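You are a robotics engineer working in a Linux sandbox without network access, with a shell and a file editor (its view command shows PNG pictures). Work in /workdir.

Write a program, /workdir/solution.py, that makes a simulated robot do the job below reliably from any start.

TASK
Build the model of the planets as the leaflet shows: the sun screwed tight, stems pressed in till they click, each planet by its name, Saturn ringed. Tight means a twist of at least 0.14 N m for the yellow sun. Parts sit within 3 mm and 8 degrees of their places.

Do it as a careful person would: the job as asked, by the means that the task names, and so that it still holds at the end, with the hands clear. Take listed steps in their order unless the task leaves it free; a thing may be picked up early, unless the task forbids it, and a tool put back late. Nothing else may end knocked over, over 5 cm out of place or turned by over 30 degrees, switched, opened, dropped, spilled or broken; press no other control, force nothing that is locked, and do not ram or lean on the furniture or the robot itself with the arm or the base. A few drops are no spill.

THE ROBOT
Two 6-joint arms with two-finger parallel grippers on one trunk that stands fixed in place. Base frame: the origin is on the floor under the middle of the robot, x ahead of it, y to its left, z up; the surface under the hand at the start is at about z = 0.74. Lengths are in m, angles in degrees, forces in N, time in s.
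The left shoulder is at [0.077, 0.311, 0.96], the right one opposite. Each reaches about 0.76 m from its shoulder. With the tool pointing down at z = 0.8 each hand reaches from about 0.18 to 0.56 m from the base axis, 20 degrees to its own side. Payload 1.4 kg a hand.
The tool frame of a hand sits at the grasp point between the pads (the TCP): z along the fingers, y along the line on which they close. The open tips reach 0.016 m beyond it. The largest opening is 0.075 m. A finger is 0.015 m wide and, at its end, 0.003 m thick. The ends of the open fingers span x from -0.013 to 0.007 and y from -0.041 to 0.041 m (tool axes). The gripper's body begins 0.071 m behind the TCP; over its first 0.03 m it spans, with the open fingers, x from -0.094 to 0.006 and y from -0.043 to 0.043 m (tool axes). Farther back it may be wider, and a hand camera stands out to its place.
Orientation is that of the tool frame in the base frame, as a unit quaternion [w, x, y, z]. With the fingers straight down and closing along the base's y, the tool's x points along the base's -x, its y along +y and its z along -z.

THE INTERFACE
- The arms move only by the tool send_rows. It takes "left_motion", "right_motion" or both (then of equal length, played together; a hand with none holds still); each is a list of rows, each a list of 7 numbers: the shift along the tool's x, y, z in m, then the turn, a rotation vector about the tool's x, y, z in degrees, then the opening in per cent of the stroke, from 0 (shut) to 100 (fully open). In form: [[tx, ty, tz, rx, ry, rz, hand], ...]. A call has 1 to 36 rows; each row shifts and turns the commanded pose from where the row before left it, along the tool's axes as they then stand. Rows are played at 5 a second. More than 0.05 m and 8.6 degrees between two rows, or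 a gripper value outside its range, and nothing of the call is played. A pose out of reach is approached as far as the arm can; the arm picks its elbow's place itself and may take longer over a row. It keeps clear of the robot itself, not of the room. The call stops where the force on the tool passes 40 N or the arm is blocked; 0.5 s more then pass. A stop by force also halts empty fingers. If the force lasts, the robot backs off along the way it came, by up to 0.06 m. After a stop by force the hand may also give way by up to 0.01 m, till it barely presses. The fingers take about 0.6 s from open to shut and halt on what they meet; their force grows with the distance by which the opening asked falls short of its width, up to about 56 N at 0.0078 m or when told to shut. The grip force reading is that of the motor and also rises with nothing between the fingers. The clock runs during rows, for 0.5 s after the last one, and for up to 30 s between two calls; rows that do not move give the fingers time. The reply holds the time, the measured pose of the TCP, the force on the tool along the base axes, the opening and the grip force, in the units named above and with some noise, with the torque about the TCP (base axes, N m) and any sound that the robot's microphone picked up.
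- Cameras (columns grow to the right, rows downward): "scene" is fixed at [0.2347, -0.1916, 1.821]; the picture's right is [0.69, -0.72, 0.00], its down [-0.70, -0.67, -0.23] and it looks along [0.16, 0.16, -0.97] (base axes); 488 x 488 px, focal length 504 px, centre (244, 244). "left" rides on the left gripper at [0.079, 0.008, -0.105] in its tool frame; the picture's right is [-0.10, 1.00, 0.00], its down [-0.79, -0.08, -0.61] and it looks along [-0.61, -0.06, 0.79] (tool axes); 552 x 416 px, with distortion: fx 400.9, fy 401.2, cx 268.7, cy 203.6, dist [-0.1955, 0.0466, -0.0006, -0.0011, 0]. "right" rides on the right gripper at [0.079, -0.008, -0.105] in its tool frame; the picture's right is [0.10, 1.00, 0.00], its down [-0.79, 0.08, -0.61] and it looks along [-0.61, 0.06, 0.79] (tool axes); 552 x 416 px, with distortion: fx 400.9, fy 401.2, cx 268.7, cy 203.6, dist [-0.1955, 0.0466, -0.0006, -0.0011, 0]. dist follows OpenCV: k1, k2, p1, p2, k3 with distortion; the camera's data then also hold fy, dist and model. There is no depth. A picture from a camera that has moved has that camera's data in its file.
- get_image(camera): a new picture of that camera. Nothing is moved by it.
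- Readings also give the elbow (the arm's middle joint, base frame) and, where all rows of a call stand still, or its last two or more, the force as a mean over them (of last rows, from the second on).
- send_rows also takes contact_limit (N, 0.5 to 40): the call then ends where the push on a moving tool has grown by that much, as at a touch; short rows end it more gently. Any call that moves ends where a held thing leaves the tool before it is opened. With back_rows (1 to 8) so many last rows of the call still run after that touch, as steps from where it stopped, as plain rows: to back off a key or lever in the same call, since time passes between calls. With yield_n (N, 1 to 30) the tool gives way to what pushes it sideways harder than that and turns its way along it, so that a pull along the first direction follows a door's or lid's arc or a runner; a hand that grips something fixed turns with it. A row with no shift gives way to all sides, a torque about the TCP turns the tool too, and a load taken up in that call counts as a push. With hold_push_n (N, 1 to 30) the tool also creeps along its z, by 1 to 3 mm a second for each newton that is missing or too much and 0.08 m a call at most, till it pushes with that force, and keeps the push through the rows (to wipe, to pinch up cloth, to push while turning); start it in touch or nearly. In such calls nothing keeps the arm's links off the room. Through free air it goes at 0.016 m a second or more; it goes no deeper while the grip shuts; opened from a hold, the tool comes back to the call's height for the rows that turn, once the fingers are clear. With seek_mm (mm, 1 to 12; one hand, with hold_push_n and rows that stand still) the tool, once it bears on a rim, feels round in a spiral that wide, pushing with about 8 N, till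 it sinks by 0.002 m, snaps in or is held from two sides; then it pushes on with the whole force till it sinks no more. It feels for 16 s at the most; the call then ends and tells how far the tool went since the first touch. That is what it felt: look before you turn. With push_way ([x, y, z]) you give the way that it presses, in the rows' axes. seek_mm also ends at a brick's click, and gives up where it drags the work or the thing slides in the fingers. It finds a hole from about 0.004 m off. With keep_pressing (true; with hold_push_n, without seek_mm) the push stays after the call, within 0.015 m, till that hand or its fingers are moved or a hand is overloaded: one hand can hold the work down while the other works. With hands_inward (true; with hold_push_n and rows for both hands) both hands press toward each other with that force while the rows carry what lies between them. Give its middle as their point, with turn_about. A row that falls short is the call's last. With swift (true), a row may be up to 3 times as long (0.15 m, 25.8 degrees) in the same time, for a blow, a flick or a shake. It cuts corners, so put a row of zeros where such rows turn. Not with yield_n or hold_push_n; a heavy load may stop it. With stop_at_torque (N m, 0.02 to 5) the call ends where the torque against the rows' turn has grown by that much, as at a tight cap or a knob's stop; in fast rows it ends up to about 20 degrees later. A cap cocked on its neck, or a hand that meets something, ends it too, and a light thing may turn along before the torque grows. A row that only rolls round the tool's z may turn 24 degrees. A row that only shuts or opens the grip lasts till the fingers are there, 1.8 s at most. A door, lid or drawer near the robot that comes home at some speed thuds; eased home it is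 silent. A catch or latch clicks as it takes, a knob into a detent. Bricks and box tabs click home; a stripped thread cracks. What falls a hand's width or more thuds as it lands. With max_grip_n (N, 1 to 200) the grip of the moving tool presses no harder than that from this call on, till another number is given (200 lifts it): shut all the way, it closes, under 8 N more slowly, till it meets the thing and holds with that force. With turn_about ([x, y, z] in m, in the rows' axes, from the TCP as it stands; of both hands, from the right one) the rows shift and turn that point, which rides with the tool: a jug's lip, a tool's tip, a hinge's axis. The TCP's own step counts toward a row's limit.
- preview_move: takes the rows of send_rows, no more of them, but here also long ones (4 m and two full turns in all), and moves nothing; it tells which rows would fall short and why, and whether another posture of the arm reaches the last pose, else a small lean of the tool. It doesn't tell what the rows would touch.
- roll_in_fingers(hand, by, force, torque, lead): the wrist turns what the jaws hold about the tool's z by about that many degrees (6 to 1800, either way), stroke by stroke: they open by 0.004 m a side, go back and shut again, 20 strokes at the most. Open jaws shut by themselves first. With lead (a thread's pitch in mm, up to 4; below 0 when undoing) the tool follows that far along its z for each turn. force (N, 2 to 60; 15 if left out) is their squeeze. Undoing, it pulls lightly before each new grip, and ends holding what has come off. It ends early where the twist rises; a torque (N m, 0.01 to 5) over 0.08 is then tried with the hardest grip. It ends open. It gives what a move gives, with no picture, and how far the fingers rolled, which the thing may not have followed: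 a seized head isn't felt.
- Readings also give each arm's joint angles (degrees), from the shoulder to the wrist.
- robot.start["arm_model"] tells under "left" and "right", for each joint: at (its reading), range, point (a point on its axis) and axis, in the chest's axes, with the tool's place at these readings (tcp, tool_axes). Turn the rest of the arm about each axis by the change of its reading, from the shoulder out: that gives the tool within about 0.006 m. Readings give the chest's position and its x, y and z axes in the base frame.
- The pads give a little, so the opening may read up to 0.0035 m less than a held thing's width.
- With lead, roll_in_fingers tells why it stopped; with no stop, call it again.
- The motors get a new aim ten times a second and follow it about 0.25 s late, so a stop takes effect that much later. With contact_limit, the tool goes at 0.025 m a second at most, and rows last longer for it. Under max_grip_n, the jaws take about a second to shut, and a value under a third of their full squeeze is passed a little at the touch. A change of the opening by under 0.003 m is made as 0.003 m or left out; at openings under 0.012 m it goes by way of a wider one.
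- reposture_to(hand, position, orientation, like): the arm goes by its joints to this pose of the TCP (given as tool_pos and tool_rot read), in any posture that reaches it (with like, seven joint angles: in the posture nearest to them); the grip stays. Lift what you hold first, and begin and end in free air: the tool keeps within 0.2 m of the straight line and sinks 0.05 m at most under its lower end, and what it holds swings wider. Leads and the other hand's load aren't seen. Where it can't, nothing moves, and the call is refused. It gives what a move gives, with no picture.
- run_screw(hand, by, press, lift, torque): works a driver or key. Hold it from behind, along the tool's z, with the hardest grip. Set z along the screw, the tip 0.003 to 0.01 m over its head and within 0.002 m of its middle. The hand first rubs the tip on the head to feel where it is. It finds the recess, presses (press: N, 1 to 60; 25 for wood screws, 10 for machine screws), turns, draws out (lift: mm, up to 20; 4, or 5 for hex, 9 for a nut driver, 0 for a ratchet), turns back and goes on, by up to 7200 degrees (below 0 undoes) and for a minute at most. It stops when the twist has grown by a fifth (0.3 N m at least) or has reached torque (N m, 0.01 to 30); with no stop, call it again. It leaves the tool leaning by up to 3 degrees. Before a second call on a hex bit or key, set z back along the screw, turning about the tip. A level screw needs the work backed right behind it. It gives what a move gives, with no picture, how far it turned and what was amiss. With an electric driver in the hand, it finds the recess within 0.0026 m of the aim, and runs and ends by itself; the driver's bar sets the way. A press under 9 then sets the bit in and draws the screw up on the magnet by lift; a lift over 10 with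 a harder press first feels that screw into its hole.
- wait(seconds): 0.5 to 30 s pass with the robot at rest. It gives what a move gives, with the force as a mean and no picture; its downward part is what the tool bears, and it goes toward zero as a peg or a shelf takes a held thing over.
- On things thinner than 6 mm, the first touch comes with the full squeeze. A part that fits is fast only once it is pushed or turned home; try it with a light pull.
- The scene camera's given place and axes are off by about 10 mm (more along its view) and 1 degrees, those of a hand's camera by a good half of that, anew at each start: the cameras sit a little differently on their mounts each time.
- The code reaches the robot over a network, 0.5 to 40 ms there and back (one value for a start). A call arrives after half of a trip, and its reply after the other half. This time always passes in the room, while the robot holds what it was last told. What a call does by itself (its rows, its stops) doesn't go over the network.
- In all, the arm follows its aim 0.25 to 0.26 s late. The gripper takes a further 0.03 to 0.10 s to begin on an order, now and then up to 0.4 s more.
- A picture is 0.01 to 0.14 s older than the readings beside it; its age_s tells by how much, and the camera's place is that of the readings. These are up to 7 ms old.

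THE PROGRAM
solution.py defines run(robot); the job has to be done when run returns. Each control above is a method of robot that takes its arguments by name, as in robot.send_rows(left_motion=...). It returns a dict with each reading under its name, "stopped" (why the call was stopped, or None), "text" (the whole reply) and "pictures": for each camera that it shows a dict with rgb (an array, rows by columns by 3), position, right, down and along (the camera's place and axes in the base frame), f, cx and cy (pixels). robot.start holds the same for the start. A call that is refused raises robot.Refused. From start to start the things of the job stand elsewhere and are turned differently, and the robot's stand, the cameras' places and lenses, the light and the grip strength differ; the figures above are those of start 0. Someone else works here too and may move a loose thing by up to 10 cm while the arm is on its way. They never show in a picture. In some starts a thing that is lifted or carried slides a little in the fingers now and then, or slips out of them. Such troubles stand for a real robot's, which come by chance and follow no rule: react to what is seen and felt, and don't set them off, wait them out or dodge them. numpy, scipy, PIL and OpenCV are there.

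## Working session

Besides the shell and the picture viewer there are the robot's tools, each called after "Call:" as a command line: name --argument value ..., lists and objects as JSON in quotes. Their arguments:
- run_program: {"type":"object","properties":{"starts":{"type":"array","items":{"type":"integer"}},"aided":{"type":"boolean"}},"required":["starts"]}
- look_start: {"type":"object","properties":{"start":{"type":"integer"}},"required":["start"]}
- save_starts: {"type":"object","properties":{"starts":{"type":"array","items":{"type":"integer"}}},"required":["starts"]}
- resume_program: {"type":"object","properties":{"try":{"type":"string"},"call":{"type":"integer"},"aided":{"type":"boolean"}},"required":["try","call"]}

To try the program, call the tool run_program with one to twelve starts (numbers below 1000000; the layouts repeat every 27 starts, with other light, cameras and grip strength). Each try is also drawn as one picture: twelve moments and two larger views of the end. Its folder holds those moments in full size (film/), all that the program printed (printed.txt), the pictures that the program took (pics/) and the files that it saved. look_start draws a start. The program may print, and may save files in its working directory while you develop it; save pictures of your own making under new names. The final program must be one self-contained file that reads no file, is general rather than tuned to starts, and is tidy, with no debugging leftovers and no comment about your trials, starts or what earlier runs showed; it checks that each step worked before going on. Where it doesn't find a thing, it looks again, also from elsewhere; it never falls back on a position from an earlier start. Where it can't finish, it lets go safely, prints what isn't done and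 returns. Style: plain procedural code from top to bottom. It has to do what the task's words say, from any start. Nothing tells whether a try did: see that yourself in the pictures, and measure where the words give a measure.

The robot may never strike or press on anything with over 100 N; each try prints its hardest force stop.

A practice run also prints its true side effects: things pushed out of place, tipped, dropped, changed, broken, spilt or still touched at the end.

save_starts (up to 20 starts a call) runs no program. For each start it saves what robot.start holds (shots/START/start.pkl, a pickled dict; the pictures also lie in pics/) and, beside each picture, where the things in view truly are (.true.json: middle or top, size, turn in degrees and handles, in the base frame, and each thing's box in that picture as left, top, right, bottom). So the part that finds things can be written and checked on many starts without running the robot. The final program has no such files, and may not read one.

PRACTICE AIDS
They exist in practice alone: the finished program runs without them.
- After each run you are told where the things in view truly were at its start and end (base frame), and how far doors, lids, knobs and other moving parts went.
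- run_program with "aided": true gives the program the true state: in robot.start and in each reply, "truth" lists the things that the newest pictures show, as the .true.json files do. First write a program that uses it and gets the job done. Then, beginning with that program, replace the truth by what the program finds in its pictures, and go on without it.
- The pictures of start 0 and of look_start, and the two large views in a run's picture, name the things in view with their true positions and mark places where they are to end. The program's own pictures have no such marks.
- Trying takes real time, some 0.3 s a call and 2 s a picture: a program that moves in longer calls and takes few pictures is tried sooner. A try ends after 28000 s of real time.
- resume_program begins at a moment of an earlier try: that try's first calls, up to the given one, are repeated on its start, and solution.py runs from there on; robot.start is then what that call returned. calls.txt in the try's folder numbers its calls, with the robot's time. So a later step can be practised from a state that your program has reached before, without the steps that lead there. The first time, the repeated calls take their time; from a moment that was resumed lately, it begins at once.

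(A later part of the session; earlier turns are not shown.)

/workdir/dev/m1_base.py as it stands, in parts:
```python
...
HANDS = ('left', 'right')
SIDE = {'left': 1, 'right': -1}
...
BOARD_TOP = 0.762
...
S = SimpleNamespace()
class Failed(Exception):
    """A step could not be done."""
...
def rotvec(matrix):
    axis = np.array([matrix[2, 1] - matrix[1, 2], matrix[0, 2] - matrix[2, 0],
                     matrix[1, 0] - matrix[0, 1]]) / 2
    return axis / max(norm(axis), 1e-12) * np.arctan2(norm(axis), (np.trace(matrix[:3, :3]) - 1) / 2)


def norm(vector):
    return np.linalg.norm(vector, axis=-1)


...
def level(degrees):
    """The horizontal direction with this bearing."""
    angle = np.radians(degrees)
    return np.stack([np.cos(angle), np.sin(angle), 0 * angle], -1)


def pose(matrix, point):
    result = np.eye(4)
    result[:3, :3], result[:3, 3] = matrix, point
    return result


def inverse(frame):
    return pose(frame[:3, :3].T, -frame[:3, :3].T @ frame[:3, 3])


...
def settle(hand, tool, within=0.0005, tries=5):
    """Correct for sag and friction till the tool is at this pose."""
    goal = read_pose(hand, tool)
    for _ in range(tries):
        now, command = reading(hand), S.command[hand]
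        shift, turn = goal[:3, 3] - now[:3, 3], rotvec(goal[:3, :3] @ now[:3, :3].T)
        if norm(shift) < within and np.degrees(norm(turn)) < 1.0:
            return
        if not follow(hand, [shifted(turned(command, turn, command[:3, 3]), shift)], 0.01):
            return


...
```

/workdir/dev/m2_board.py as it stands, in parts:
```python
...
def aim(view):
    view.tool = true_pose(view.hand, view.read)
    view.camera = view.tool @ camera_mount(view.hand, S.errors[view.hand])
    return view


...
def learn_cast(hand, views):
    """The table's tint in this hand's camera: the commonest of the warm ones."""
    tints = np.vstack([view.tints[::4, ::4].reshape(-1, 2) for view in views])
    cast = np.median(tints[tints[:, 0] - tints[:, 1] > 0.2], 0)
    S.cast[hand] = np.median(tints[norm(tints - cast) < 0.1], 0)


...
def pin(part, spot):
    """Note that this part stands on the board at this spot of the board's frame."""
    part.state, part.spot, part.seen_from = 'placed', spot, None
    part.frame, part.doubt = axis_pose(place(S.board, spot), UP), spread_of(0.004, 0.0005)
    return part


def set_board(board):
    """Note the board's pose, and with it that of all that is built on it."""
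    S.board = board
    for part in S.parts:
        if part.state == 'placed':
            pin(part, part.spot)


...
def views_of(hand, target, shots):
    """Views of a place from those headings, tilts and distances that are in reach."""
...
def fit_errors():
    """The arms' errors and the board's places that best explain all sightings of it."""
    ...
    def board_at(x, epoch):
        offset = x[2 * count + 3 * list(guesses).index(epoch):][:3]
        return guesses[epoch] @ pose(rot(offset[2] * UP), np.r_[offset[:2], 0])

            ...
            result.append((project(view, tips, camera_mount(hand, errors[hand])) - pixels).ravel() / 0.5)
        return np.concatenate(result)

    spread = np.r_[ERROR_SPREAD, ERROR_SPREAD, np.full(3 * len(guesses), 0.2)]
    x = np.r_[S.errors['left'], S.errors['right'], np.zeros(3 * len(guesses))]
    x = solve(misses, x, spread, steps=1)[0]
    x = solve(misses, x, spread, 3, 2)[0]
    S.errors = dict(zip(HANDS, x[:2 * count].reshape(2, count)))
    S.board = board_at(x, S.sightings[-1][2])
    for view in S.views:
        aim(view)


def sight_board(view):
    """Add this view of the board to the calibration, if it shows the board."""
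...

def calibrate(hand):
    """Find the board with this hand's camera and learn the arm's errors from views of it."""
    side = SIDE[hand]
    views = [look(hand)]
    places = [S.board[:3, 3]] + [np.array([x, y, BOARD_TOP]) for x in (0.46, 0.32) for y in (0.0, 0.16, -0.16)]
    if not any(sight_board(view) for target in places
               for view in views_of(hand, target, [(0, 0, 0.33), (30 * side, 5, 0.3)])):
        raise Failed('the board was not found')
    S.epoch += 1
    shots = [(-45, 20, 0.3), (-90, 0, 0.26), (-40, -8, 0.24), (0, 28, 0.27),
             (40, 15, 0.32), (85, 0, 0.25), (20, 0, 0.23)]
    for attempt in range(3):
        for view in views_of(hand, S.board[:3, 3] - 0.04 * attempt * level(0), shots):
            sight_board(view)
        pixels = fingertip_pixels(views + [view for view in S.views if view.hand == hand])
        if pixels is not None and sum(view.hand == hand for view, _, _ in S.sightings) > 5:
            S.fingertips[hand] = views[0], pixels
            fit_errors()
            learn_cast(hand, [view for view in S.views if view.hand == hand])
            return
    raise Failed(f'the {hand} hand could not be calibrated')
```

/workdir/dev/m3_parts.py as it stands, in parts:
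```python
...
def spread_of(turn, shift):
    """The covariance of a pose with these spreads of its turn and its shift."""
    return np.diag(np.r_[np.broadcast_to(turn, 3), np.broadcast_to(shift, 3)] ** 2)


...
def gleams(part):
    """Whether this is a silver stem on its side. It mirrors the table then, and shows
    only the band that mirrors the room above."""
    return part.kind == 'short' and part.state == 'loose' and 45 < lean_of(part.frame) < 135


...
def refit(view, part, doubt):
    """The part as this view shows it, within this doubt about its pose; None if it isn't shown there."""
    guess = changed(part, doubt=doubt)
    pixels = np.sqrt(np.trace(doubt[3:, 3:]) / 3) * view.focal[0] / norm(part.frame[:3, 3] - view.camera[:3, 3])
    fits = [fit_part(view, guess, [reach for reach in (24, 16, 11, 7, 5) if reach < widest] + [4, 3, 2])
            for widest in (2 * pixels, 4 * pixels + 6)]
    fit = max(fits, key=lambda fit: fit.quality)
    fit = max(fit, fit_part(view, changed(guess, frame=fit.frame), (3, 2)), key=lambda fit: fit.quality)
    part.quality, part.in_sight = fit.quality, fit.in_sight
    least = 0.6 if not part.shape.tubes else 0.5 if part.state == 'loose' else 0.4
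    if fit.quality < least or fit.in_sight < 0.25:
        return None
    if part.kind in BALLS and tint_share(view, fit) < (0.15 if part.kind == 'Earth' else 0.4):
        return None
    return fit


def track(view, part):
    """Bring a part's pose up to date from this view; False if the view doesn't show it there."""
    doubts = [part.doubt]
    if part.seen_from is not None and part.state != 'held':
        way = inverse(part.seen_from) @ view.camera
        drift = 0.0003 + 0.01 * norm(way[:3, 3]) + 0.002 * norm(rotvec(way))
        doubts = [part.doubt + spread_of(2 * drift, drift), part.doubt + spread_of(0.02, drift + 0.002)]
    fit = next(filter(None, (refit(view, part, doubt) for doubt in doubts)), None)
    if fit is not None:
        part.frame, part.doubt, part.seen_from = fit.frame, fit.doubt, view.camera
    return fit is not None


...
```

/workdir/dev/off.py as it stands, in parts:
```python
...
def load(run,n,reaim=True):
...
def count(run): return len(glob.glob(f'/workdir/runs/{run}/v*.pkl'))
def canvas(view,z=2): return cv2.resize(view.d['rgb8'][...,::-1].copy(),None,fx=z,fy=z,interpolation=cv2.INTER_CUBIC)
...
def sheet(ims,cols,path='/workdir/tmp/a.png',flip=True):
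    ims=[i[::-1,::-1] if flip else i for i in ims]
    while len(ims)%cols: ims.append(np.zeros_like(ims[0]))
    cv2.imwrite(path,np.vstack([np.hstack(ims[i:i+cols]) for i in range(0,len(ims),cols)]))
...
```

```bash
cd /workdir/dev; cat harness.py xlib.py xlog.py xfull.py x18.py; cat off.py
```

```text
import pickle as _pk, time as _tm
np.set_printoptions(precision=4, suppress=True, linewidth=200)
_look = look
_N = [0]
def look(hand):
    import sys
    v = _look(hand); _N[0] += 1; v.n = _N[0]
    f = sys._getframe(1); who = []
    while f and len(who) < 3 and f.f_code.co_name != 'run': who.append(f.f_code.co_name); f = f.f_back
    v.who = '<'.join(who)
    d = {k: x for k, x in vars(v).items() if k not in ('rgb', 'bright', 'blue', 'root', 'grain', 'tints')}
    d['rgb8'] = _RAW[0]; d['board'] = S.board; d['t'] = S.reply['t']; d['truth'] = _RAW[1]; d['call'] = _CALLS[0]
    d['extra'] = {k: getattr(S, k) for k in ('parts', 'held', 'placed', 'tray', 'cast', 'errors', 'mount') if hasattr(S, k)}
    _pk.dump(d, open(f'v{v.n:03d}.pkl', 'wb'))
    return v
_RAW = [None, None]; _CALLS = [0]
class _Rob:
    def __init__(s, r): s.r = r; s.start = r.start; s.Refused = r.Refused
    def __getattr__(s, k):
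        f = getattr(s.r, k)
        def g(**a):
            o = f(**a); _CALLS[0] += 1
            if k == 'get_image': _RAW[0] = o['pictures'][a['camera']]['rgb']
            _RAW[1] = o.get('truth', _RAW[1])
            return o
        return g
def checkpoint(name):
    d = {k: x for k, x in vars(S).items() if k not in ('robot',)}
    d['views'] = []; d['sightings'] = []; d['fingertips'] = {}; d['reply'] = {k: x for k, x in S.reply.items() if k != 'pictures'}; d['heard'] = ''
    _pk.dump((d, _CALLS[0], _N[0]), open(f'ck_{name}.pkl', 'wb')); print('checkpoint', name, 'call', _CALLS[0], 't', S.reply['t'])
def restore(robot, path):
    d, c, n = _pk.load(open(path, 'rb')); vars(S).update(d); S.robot = robot; _CALLS[0] = c; _N[0] = n

def _mm(v): return str((np.asarray(v) * 1e3).round(1)).replace('  ', ' ')
def _log(*a): print(f"[{S.reply['t']:.0f} c{_CALLS[0]}]", *a)
_track = track
def track(view, part):
    import sys
    f0 = part.frame; r = _track(view, part)
    if sys._getframe(1).f_code.co_name not in ('spot', 'racked_stem', 'hole_is_empty', '<listcomp>'):
        d = view.tool[:3, :3].T @ (part.frame[:3, 3] - f0[:3, 3])
        _log(f"v{view.n} {part.kind}/{part.state} {'ok' if r else 'FAIL'} q{part.quality:.2f} s{part.in_sight:.2f} at{_mm(part.frame[:3, 3])} d{_mm(d)} lean{lean_of(part.frame):.1f} intool{_mm(place(inverse(view.tool), part.frame[:3, 3]))}")
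    return r
_send = send
def send(hand, rows, **o):
    r = _send(hand, rows, **o)
    if not r or set(o) - {'contact_limit'} or 'ound' in S.reply['text'][-300:]:
        R = S.reply; t = R['text']
        _log(hand[0], {k: v for k, v in o.items() if k != 'push_way'}, 'stop:', R['stopped'], 'F', R[hand + '_ft_force'], 'gap', R[hand + '_finger_gap'], 'tool', _mm(tool_now(hand)[:3, 3]), f"tilt{tilt_of(tool_now(hand)):.1f}", 'cmd-read', _mm(S.command[hand][:3, 3] - reading(hand)[:3, 3]), [k + ':' + str(v) for k, v in R.items() if k not in ('text', 'pictures', 't', 'stopped', 'truth') and not k.startswith(('left', 'right', 'chest'))])
    return r
_travel = travel
def travel(hand, tool, *a):
    import sys
    _travel(hand, tool, *a)
    if sys._getframe(1).f_code.co_name not in ('views_of', 'park'): _log('travel', hand[0], _mm(tool[:3, 3]), f"head{heading_of(tool):.0f} tilt{tilt_of(tool):.0f} room{joint_room(hand, reading(hand)):.0f}")
def inventory():
    _log('board', _mm(S.board[:3, 3]), round(bearing(S.board[:3, 0]), 1), 'parts', ' '.join(f"{p.kind}{(middle_of(p) * 1e3).round().astype(int)}" for p in S.parts))
_watch = watch
def watch(hand):
    p = carry(hand); f0 = p.frame; Q = []
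    global refit
    _r = refit
    def refit(v, q, d):
        f = _r(v, q, d); Q.append(f"{q.quality:.2f}{'' if f else '!'}"); return f
    try: v = _watch(hand)
    finally: refit = _r
    _log(f"v{v.n} {p.kind}/held q{'/'.join(Q)} s{p.in_sight:.2f} d{_mm(v.tool[:3, :3].T @ (p.frame[:3, 3] - f0[:3, 3]))} lean{lean_of(p.frame):.1f} intool{_mm(place(inverse(v.tool), p.frame[:3, 3]))} gap{gap_now(hand)}")
    return v
def fixup():
    S.parts=[p for p in S.parts if not (p.kind in STEM_BODY and p.state=='racked') and p.kind!='post']
    S.placed['post']=pin(new_part('post',np.eye(4)),POST); S.parts.append(S.placed['post'])
    S.tray=flat_pose(.55,.3593,-2.185,RACK_TOP)
    for k,i in [('long',0),('long',1),('long',2),('long',3),('short',1),('short',2),('short',3)]:
        p=new_part(k,rack_hole(k,i),0.02,0.002,'racked'); p.slot=k,i; S.parts.append(p)
def take1(part,seat,without,force):
    hand,tool=plan_transfer(part,seat,without)
    use(hand)
    ok=come_to(hand,part,tool,gaps_for(part)[1],(0.05,0.02)); _log('come',ok)
    ok=ok and close_on(hand,part,force); _log('close',ok,gap_now(hand))
    rise(hand,0.04); watch(hand)
    return hand
def st(tag,hand,target,h):
    p=carry(hand); R=S.reply; tip=place(p.frame,p.shape.bottom*UP)
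    _log(tag,'off',_mm(tip-target.frame[:3,3]-(h+p.shape.bottom)*UP),f'lean{lean_of(p.frame):.1f}','F',R[hand+'_ft_force'],'T',R[hand+'_ft_torque'],'lead',(posture(hand,S.command[hand])[0]-posture(hand,reading(hand))[0]).round(1),R['stopped'] or '',[l for l in R['text'].split('\n') if not l.startswith(('left','right','chest','t:'))])
def servo(hand,target,h,height,n=5,tol=0.0006):
    for k in range(n):
        locate(watch(hand),target); p=carry(hand)
        miss=target.frame[:3,3]+(h+height+p.shape.bottom)*UP-place(p.frame,p.shape.bottom*UP)
        st('servo',hand,target,h)
        if norm(miss[:2])<tol and abs(miss[2])<0.001: return
        settle(hand,shifted(tool_now(hand),miss),0.0004)
def ramp(hand,target,h,forces,base=None):
    base=S.command[hand] if base is None else base; p=carry(hand); tip=place(p.frame,p.shape.bottom*UP)-tool_now(hand)[:3,3]
    for f in forces:
        follow(hand,[pushing(hand,base,-f*UP,base[:3,3]+tip)],0.003); st(f'push{f}',hand,target,h)
    return base
_nudge=nudge
def nudge(h,shift,*a,**o):
    r=_nudge(h,shift,*a,**o)
    if S.held[h] is not None and hasattr(S,'tgt'): _log('  nudge',_mm(shift),'off',_mm(-miss_of(h,*S.tgt)),'F',S.reply[h+'_ft_force'])
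    return r
_insert=insert
def insert(hand,target,rim,depth):
    S.tgt=target,rim; t0=S.reply['t']; _insert(hand,target,rim,depth); _log('IN',S.held[hand].kind,round(S.reply['t']-t0))
_push=push
def push(h,b,f,sway=0):
    r=_push(h,b,f,sway); st(f'push{f}/{sway}',h,S.tgt[0],S.tgt[1]-S.held[h].shape.bottom); return r
_has_sunk=has_sunk
def has_sunk(h,t,r,d,o):
    x=_has_sunk(h,t,r,d,o); _log('sunk?',x,_mm(-miss_of(h,t,r)),'est',_mm(middle_of(carry(h))),'true',_true(carry(h))); return x
def _true(p):
    c=[t for t in (_RAW[1] or []) if isinstance(t,dict) and 'centre' in t]
    t=min(c,key=lambda t:norm(np.array(t['centre'])-middle_of(p)),default=None)
    return t and (t['name'],t['centre'],t['tilt'])
_persist=persist
def persist(step,*a):
    t0=S.reply['t']; r=_persist(step,*a); n=step.__name__+''.join('_'+x for x in a[:1])
    _log('DONE',n,round(S.reply['t']-t0),'s, wall',round(_tm.time()-_T0)); checkpoint(n); return r
_T0=_tm.time()
_take_stock=take_stock
def take_stock():
    _take_stock(); inventory()
_turn_sun=turn_sun
def turn_sun(hand,sun,*a):
    r=_turn_sun(hand,sun,*a); _log('turn',a[:3],round(r[0]),np.round(r[1],2),'h',round(sun.spot[2]*1e3,1),'yaw',round(bearing(S.board[:3,0]),1)); return r
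_seat_part=seat_part
def seat_part(h,t,r,d,p):
    S.tgt=t,r
    try: _seat_part(h,t,r,d,p)
    finally: _log('SEAT',S.held[h].kind,_mm(-miss_of(h,t,r)),_true(carry(h)))
_shows=shows
def shows(v,p):
    r=_shows(v,p); _log('shows',p.kind,v.n,r); return r
_Failed=Failed
class Failed(_Failed):
    def __init__(s,m):
        import traceback
        super().__init__(m); _log('FAILED',m,'<'.join(f.name for f in traceback.extract_stack()[-2:-7:-1]))
_run=run
def run(robot): _run(_Rob(robot))
def go_on(robot,path,fix=None):
    global begin,persist
    def begin(r):
        restore(r,path); S.fingertips={h:None for h in HANDS}
        if fix: fix()
    p=persist
    def persist(step,*a):
        if step.__name__ not in ('take_stock','bring_board_near'): return p(step,*a)
    _run(_Rob(robot))
def oldkeys():
    S.setbacks=0; S.last_seen={}
    for n in HOLES:
        if n in S.placed and S.placed[n].kind in STEM_BODY: S.placed[n+' stem']=S.placed.pop(n)
    for p in S.parts:
        if p.state=='placed' and p.kind in BALLS: S.placed[p.kind]=p


_take=take
def take(hand,part,tool,gaps,force):
    _take(hand,part,tool,gaps,force); _log('TOOK',part.kind,hand,f'tilt{tilt_of(tool):.0f} room{joint_room(hand,tool):.0f}')
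def run(robot): go_on(robot,'/workdir/runs/038_start3/ck_set_stem_Jupiter.pkl')
# offline helper: exec all modules, load views
import glob,pickle,json,os,sys,time
for f in sorted(glob.glob('/workdir/dev/m[1-9]*.py')): exec(compile(open(f).read(),f,'exec'))
np.set_printoptions(precision=4,suppress=True,linewidth=200)
class _Fake:
    def get_image(s,camera): return {'pictures':{camera:s.p}}
def load_ck(run,name='cal'):
    d,c,n=pickle.load(open(f'/workdir/runs/{run}/ck_{name}.pkl','rb')); vars(S).update(d)
def load(run,n,reaim=True):
    d=pickle.load(open(f'/workdir/runs/{run}/v{n:03d}.pkl','rb'))
    S.robot=_Fake(); S.robot.p=dict(rgb=d['rgb8'],f=d['focal'][0],fy=d['focal'][1],cx=d['centre'][0]+.5,cy=d['centre'][1]+.5,dist=d['dist'])
    h=d['hand']; old=getattr(S,'reply',None)
    v=rotvec(d['read'][:3,:3]) if np.trace(d['read'][:3,:3])>-0.99 else cv2.Rodrigues(d['read'][:3,:3])[0].ravel(); a=norm(v)
    S.reply={h+'_tool_rot':[np.cos(a/2),*(np.sin(a/2)*v/a)],h+'_tool_pos':d['read'][:3,3],h+'_finger_gap':d['gap']}
    view=look(h); view.read=d['read']
    if reaim: aim(view)
    else: view.tool,view.camera=d['tool'],d['camera']
    view.d=d; view.n=n
    return view
def count(run): return len(glob.glob(f'/workdir/runs/{run}/v*.pkl'))
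def canvas(view,z=2): return cv2.resize(view.d['rgb8'][...,::-1].copy(),None,fx=z,fy=z,interpolation=cv2.INTER_CUBIC)
def dots(im,view,pts,col=(0,0,255),z=2,r=1):
    for p in project(view,np.asarray(pts).reshape(-1,3)): cv2.circle(im,tuple(int(v) for v in ((p+.5)*z-.5)*16),r*12,col,-1,cv2.LINE_AA,4)
def sheet(ims,cols,path='/workdir/tmp/a.png',flip=True):
    ims=[i[::-1,::-1] if flip else i for i in ims]
    while len(ims)%cols: ims.append(np.zeros_like(ims[0]))
    cv2.imwrite(path,np.vstack([np.hstack(ims[i:i+cols]) for i in range(0,len(ims),cols)]))
def truth(start):
    th={}
    for f in glob.glob(f'/workdir/shots/{start%27}/pics/*.true.json'):
        for t in json.load(open(f))['things']: th[(t['name'],tuple(t['centre']))]=t
    return list(th.values())
RUNS=['009_start3','009_start14','010_start5','010_start16','010_start20','010_start26','010_start13']

def load_old(run):
    "checkpoints made with the older gauge: lift by 4 mm; returns all views"
    load_ck(run)
    for h in HANDS: S.errors[h][8]+=0.004
    S.board=flattened(S.board); S.cast={}; S.parts=[]; S.tray=None
    S.bare,S.low=np.zeros(GRID.shape[:2],bool),np.zeros(GRID.shape[:2],bool)
    vs=[load(run,n) for n in range(1,count(run)+1)]
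    for h in HANDS: learn_cast(h,[v for v in vs if v.hand==h][1:9])
    return vs
def showmap(H):
    im=cv2.applyColorMap(np.uint8(np.clip((H-0.738)/0.06,0,1)**.6*255),cv2.COLORMAP_TURBO); return im[::-1,::-1].copy()
```

```bash
cd /workdir/dev; cp -r /workdir/dev /workdir/tmp/dev_bak5; python3 - <<'EOF'
import re
def sub(f, a, b, n=1):
    s=open(f).read()
    assert s.count(a)>=1, (f,a)
    assert n!=1 or s.count(a)==1, (f,a,s.count(a))
    open(f,'w').write(s.replace(a,b))

# ---- settle
sub('m1_base.py','''    """Correct for sag and friction till the tool is at this pose."""''','''    """Correct for sag and friction till the tool is at this pose, or as low as it can get."""''')
sub('m1_base.py','''        if norm(shift) < within and np.degrees(norm(turn)) < 1.0:
            return
''','''        if norm(shift) < within and np.degrees(norm(turn)) < 1.0:
            return
        if shift[2] < 0 and command[2, 3] < now[2, 3] - 0.005:
            goal[2, 3], shift[2] = now[2, 3], now[2, 3] - command[2, 3]
''')

# ---- pin / see_board
sub('m2_board.py',"part.state, part.spot, part.seen_from = 'placed', spot, None","part.state, part.spot, part.seen_from = 'placed', spot, S.board_seen_from")
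sub('m2_board.py','''def set_board(board):
    """Note the board's pose, and with it that of all that is built on it."""
    S.board = board
''','''def set_board(board, camera):
    """Note the board's pose as this camera saw it, and with it that of all that is built on it."""
    S.board, S.board_seen_from = board, camera
''')
sub('m2_board.py',"        set_board(board)\n","        set_board(board, view.camera)\n")
sub('m2_board.py','''    S.board = board_at(x, S.sightings[-1][2])
    for view in S.views:
        aim(view)
''','''    for view in S.views:
        aim(view)
    set_board(board_at(x, S.sightings[-1][2]), S.sightings[-1][0].camera.copy())
''')
s=open('m2_board.py').read()
i=s.index('def calibrate(hand):')
s=s[:i]+'''def calibrate(hand):
    """Find the board with this hand's camera and learn the arm's errors from views of it."""
    places = [S.board[:3, 3]] + [np.array([x, y, BOARD_TOP]) for x in (0.46, 0.32) for y in (0.0, 0.16, -0.16)]
    if not any(sight_board(view) for target in places
               for view in views_of(hand, target, [(0, 0, 0.33), (30 * SIDE[hand], 5, 0.3)])):
        raise Failed('the board was not found')
    S.epoch += 1
    shots = [(-45, 20, 0.3), (-90, 0, 0.26), (-40, -8, 0.24), (0, 28, 0.27),
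             (40, 15, 0.32), (85, 0, 0.25), (20, 0, 0.23)]
    for attempt in range(3):
        for view in views_of(hand, S.board[:3, 3] - 0.04 * attempt * level(0), shots):
            sight_board(view)
        if sum(view.hand == hand for view, _, _ in S.sightings) > 5:
            fit_errors()
            return learn_cast(hand, [view for view in S.views if view.hand == hand])
    raise Failed(f'the {hand} hand could not be calibrated')


'''
open('m2_board.py','w').write(s)

# ---- track
sub('m3_parts.py','''    if part.seen_from is not None and part.state != 'held':
        way = inverse(part.seen_from) @ view.camera
        drift = 0.0003 + 0.01 * norm(way[:3, 3]) + 0.002 * norm(rotvec(way))
        doubts = [part.doubt + spread_of(2 * drift, drift), part.doubt + spread_of(0.02, drift + 0.002)]
''','''    if part.seen_from is not None and part.seen_from is not view.camera:
        way = inverse(part.seen_from) @ view.camera
        drift = 0.0003 + 0.01 * norm(way[:3, 3]) + 0.002 * norm(rotvec(way))
        axes = np.array([1, 1, 0.25 if gleams(part) else 1])
        doubts = [part.doubt + spread_of(2 * drift, drift * axes), part.doubt + spread_of(0.02, (drift + 0.002) * axes)]
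''')
sub('m3_parts.py',"least = 0.6 if not part.shape.tubes else 0.5 if part.state == 'loose' else 0.4","least = 0.6 if not part.shape.tubes else 0.5 if part.state == 'loose' and not gleams(part) else 0.39")
EOF
ls /workdir/runs | tail -12; cat lg.sh; grep -n "rack hole" /workdir/runs/040_start{41,47,59,60}/printed.txt | cut -c1-200 | head -40
```

```text
033_start3
034_start3
035_start3
036_start3
037_start3
038_start3
039_start3
040_start41
040_start47
040_start59
040_start60
041_start0
#!/bin/bash
# lg.sh run t0 t1 [width]: log lines between two sim times
awk -v a=$2 -v b=$3 '{ if (match($0,/^\[[0-9]+/)) t=substr($0,2,RLENGTH-1)+0; if (t>=a && t<=b) print }' /workdir/runs/$1/printed.txt | grep -v -E 'nudge|^checkpoint' | sed -e "s/{'max_grip_n': \([0-9]*\)} stop: None/grip\1/" -e 's/ \[\]$//' -e "s/\['hardest press.*//" -e 's/ lead \[.*//' | cut -c1-${4:-170}
/workdir/runs/040_start41/printed.txt:297:[1230 c799] v201 rack hole/loose ok q1.00 s1.00 at[423.2 506.3 755.4] d[1.8 0.4 1.2] lean0.1 intool[ 21.  1.5 100.7]
/workdir/runs/040_start41/printed.txt:299:[1231 c801] v202 rack hole/loose ok q1.00 s1.00 at[423.5 506.8 755.9] d[-0.7 0.3 -0.4] lean0.1 intool[19.8 -0.2 92.8]
/workdir/runs/040_start41/printed.txt:301:[1233 c803] v203 rack hole/loose ok q1.00 s0.67 at[423.6 506.8 756.5] d[-0.3 -0.1 -0.6] lean0.1 intool[14.3 -0.4 76.8]
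/workdir/runs/040_start41/printed.txt:306:[1235 c807] v204 rack hole/loose FAIL q0.00 s0.42 at[423.6 506.8 756.5] d[0. 0. 0.] lean0.1 intool[12.7 -0.3 69.6]
/workdir/runs/040_start41/printed.txt:311:[1238 c811] v205 rack hole/loose FAIL q0.00 s0.00 at[423.6 506.8 756.5] d[0. 0. 0.] lean0.1 intool[ 7.6 0.4 59.4]
/workdir/runs/040_start41/printed.txt:315:[1248 c814] v206 rack hole/loose FAIL q0.00 s0.00 at[423.6 506.8 756.5] d[0. 0. 0.] lean0.1 intool[ 7.6 0.4 59.3]
/workdir/runs/040_start41/printed.txt:318:[1250 c816] v207 rack hole/loose FAIL q0.00 s0.00 at[423.6 506.8 756.5] d[0. 0. 0.] lean0.1 intool[10.7 0.6 73.2]
/workdir/runs/040_start41/printed.txt:323:[1252 c820] v208 rack hole/loose FAIL q0.00 s0.33 at[423.6 506.8 756.5] d[0. 0. 0.] lean0.1 intool[12.6 -0.3 72.7]
/workdir/runs/040_start41/printed.txt:328:[1255 c824] v209 rack hole/loose ok q0.94 s0.67 at[423.3 506.2 755.8] d[ 0.7 -0.3 0.5] lean0.1 intool[14.1 -0.3 69.3]
/workdir/runs/040_start41/printed.txt:333:[1257 c828] v210 rack hole/loose ok q1.00 s0.62 at[423. 506.7 755.6] d[0. 0.6 0.2] lean0.1 intool[14. -0.3 69.1]
/workdir/runs/040_start41/printed.txt:337:[1259 c831] v211 rack hole/loose ok q1.00 s0.50 at[422.6 506.5 755.5] d[ 0.5 0.1 -0. ] lean0.1 intool[13.2 -0.3 68.8]
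/workdir/runs/040_start41/printed.txt:341:[1268 c834] v212 rack hole/loose FAIL q0.00 s0.00 at[422.6 506.5 755.5] d[0. 0. 0.] lean0.1 intool[-0.5 1.4 62.1]
/workdir/runs/040_start41/printed.txt:344:[1271 c836] v213 rack hole/loose FAIL q0.29 s1.00 at[422.6 506.5 755.5] d[0. 0. 0.] lean0.1 intool[14.7 1. 75.7]
/workdir/runs/040_start41/printed.txt:349:[1273 c840] v214 rack hole/loose FAIL q0.33 s0.75 at[422.6 506.5 755.5] d[0. 0. 0.] lean0.1 intool[13.8 -0.3 73.7]
/workdir/runs/040_start41/printed.txt:354:[1276 c844] v215 rack hole/loose ok q0.50 s0.67 at[426.5 509.2 758.6] d[-5.4 0.4 -1.7] lean0.1 intool[ 8.1 0.1 69. ]
/workdir/runs/040_start41/printed.txt:356:[1277 c846] v216 rack hole/loose FAIL q0.00 s0.38 at[426.5 509.2 758.6] d[0. 0. 0.] lean0.1 intool[ 8.8 -0.7 77.9]
/workdir/runs/040_start41/printed.txt:361:[1280 c850] v217 rack hole/loose ok q0.50 s0.67 at[431.8 511.6 761.6] d[-6.3 -0.6 -1.4] lean0.1 intool[ 5.5 -0.5 75.8]
/workdir/runs/040_start41/printed.txt:366:[1282 c854] v218 rack hole/loose FAIL q0.00 s0.00 at[431.8 511.6 761.6] d[0. 0. 0.] lean0.1 intool[ 8.3 -0.9 70.4]
/workdir/runs/040_start41/printed.txt:370:[1284 c857] v219 rack hole/loose FAIL q0.00 s0.00 at[431.8 511.6 761.6] d[0. 0. 0.] lean0.1 intool[ 3.9 -1.6 64.9]
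/workdir/runs/040_start41/printed.txt:374:[1293 c860] v220 rack hole/loose FAIL q0.00 s0.00 at[431.8 511.6 761.6] d[0. 0. 0.] lean0.1 intool[-7.1 -1.7 57.8]
/workdir/runs/040_start41/printed.txt:377:[1296 c862] v221 rack hole/loose FAIL q0.00 s0.46 at[431.8 511.6 761.6] d[0. 0. 0.] lean0.1 intool[10.5 -2.5 74.5]
/workdir/runs/040_start41/printed.txt:382:[1298 c866] v222 rack hole/loose ok q0.53 s0.71 at[427.4 504.5 760.2] d[ 7.3 -4. -0.6] lean0.0 intool[20.6 -6.9 72.9]
/workdir/runs/040_start41/printed.txt:387:[1300 c870] v223 rack hole/loose FAIL q0.00 s0.46 at[427.4 504.5 760.2] d[0. 0. 0.] lean0.0 intool[10.6 -2.6 71.1]
/workdir/runs/040_start41/printed.txt:392:[1302 c874] v224 rack hole/loose ok q0.50 s0.50 at[424. 503.6 769.1] d[ 1.  1. -9.5] lean0.2 intool[12.2 -0.5 59.5]
/workdir/runs/040_start41/printed.txt:394:[1304 c876] v225 rack hole/loose ok q0.56 s0.67 at[423.7 501.2 768. ] d[ 1.7 -2.  0.7] lean0.4 intool[14.5 -2.5 68. ]
/workdir/runs/040_start41/printed.txt:396:[1306 c878] v226 rack hole/loose FAIL q0.42 s1.00 at[423.7 501.2 768. ] d[0. 0. 0.] lean0.4 intool[17.9 -3.4 78.6]
/workdir/runs/040_start41/printed.txt:401:[1308 c882] v227 rack hole/loose FAIL q0.47 s0.79 at[423.7 501.2 768. ] d[0. 0. 0.] lean0.4 intool[14. -0.1 76. ]
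/workdir/runs/040_start41/printed.txt:406:[1311 c886] v228 rack hole/loose ok q0.50 s0.83 at[423.1 501. 767.5] d[0.7 0.2 0.4] lean0.5 intool[14.6 -0.5 72.7]
/workdir/runs/040_start41/printed.txt:411:[1313 c890] v229 rack hole/loose FAIL q0.45 s0.83 at[423.1 501. 767.5] d[0. 0. 0.] lean0.5 intool[13.5 -0.1 69.2]
/workdir/runs/040_start41/printed.txt:415:[1315 c893] v230 rack hole/loose FAIL q0.00 s0.00 at[423.1 501. 767.5] d[0. 0. 0.] lean0.5 intool[-3.1 -0. 62.3]
/workdir/runs/040_start41/printed.txt:419:[1324 c896] v231 rack hole/loose FAIL q0.00 s0.00 at[423.1 501. 767.5] d[0. 0. 0.] lean0.5 intool[-6.4 0.1 57.5]
/workdir/runs/040_start41/printed.txt:422:[1327 c898] v232 rack hole/loose ok q0.62 s0.67 at[422.4 501.4 768.7] d[ 0.2 0.7 -1.2] lean0.7 intool[12.5 1.4 74.4]
/workdir/runs/040_start41/printed.txt:427:[1329 c902] v233 rack hole/loose FAIL q0.00 s0.00 at[422.4 501.4 768.7] d[0. 0. 0.] lean0.7 intool[ 6.8 0.3 74.9]
/workdir/runs/040_start41/printed.txt:432:[1331 c906] v234 rack hole/loose FAIL q0.00 s0.00 at[422.4 501.4 768.7] d[0. 0. 0.] lean0.7 intool[ 7.3 -0.4 72. ]
/workdir/runs/040_start41/printed.txt:437:[1334 c910] v235 rack hole/loose FAIL q0.00 s0.00 at[422.4 501.4 768.7] d[0. 0. 0.] lean0.7 intool[ 7. -0.9 69.3]
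/workdir/runs/040_start41/printed.txt:440:[1335 c912] v236 rack hole/loose FAIL q0.00 s0.00 at[422.4 501.4 768.7] d[0. 0. 0.] lean0.7 intool[-6.6 -1.9 65. ]
/workdir/runs/040_start41/printed.txt:444:[1344 c915] v237 rack hole/loose FAIL q0.00 s0.00 at[422.4 501.4 768.7] d[0. 0. 0.] lean0.7 intool[-9.1 -1.5 61.8]
/workdir/runs/040_start41/printed.txt:447:[1346 c917] v238 rack hole/loose FAIL q0.00 s0.00 at[422.4 501.4 768.7] d[0. 0. 0.] lean0.7 intool[ 7. -2. 78.4]
/workdir/runs/040_start41/printed.txt:452:[1349 c921] v239 rack hole/loose ok q0.56 s0.75 at[422.8 502.5 767.2] d[-0.5 0.7 1.6] lean0.9 intool[12.2 -1.7 78.6]
/workdir/runs/040_start41/printed.txt:457:[1351 c925] v240 rack hole/loose FAIL q0.40 s0.83 at[422.8 502.5 767.2] d[0. 0. 0.] lean0.9 intool[15.1 -2.1 75.2]
```

```bash
cd /workdir/dev; grep -n "rack hole" /workdir/runs/040_start{47,59,60}/printed.txt /workdir/runs/03[3-9]_start3/printed.txt | awk '{print $1,$3}' | sed 's/.*runs\///; s/\/printed.txt:[0-9]*:\[[0-9]*//' | awk '{a[$1]=a[$1]" "$2} END{for(k in a) print k, substr(a[k],1,150)}'; cat > /tmp/v.py <<'EOF'
exec(open('/workdir/dev/off.py').read())
ims=[]
for a in sys.argv[3:]:
    r,n=a.split(':')
    S.errors={h:np.zeros(21) for h in HANDS}; S.mount={h:np.eye(4) for h in HANDS}
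    v=load(r,int(n),False)
    ims.append(canvas(v,float(sys.argv[2])))
sheet(ims,int(sys.argv[1]))
EOF
cp /tmp/v.py /workdir/dev/v.py; python3 v.py 2 1.3 040_start41:201 040_start41:203 039_start3:$(grep -m1 "rack hole" /workdir/runs/039_start3/printed.txt | awk '{print substr($3,2)}') 040_start41:210
```

```text
038_start3  v281 v282 v283 v284 v285 v286 v287 v288 v289 v290 v291 v292 v293 v294 v295 v296 v297 v298 v299 v300 v301 v302 v303 v304 v305 v306 v307 v308 v309 v310
040_start60  v159 v160 v161 v162 v163 v164 v165 v166 v167 v168 v169
033_start3  v268 v269 v270 v271 v272
040_start47  v350 v351 v352 v353 v354 v355 v356 v357 v358 v359 v360 v361 v362 v363 v364 v365 v366 v367 v368 v369 v370 v371 v372 v373 v374 v375 v376 v377 v378 v379
039_start3  v287 v288 v289 v290 v291 v292 v293 v294
```

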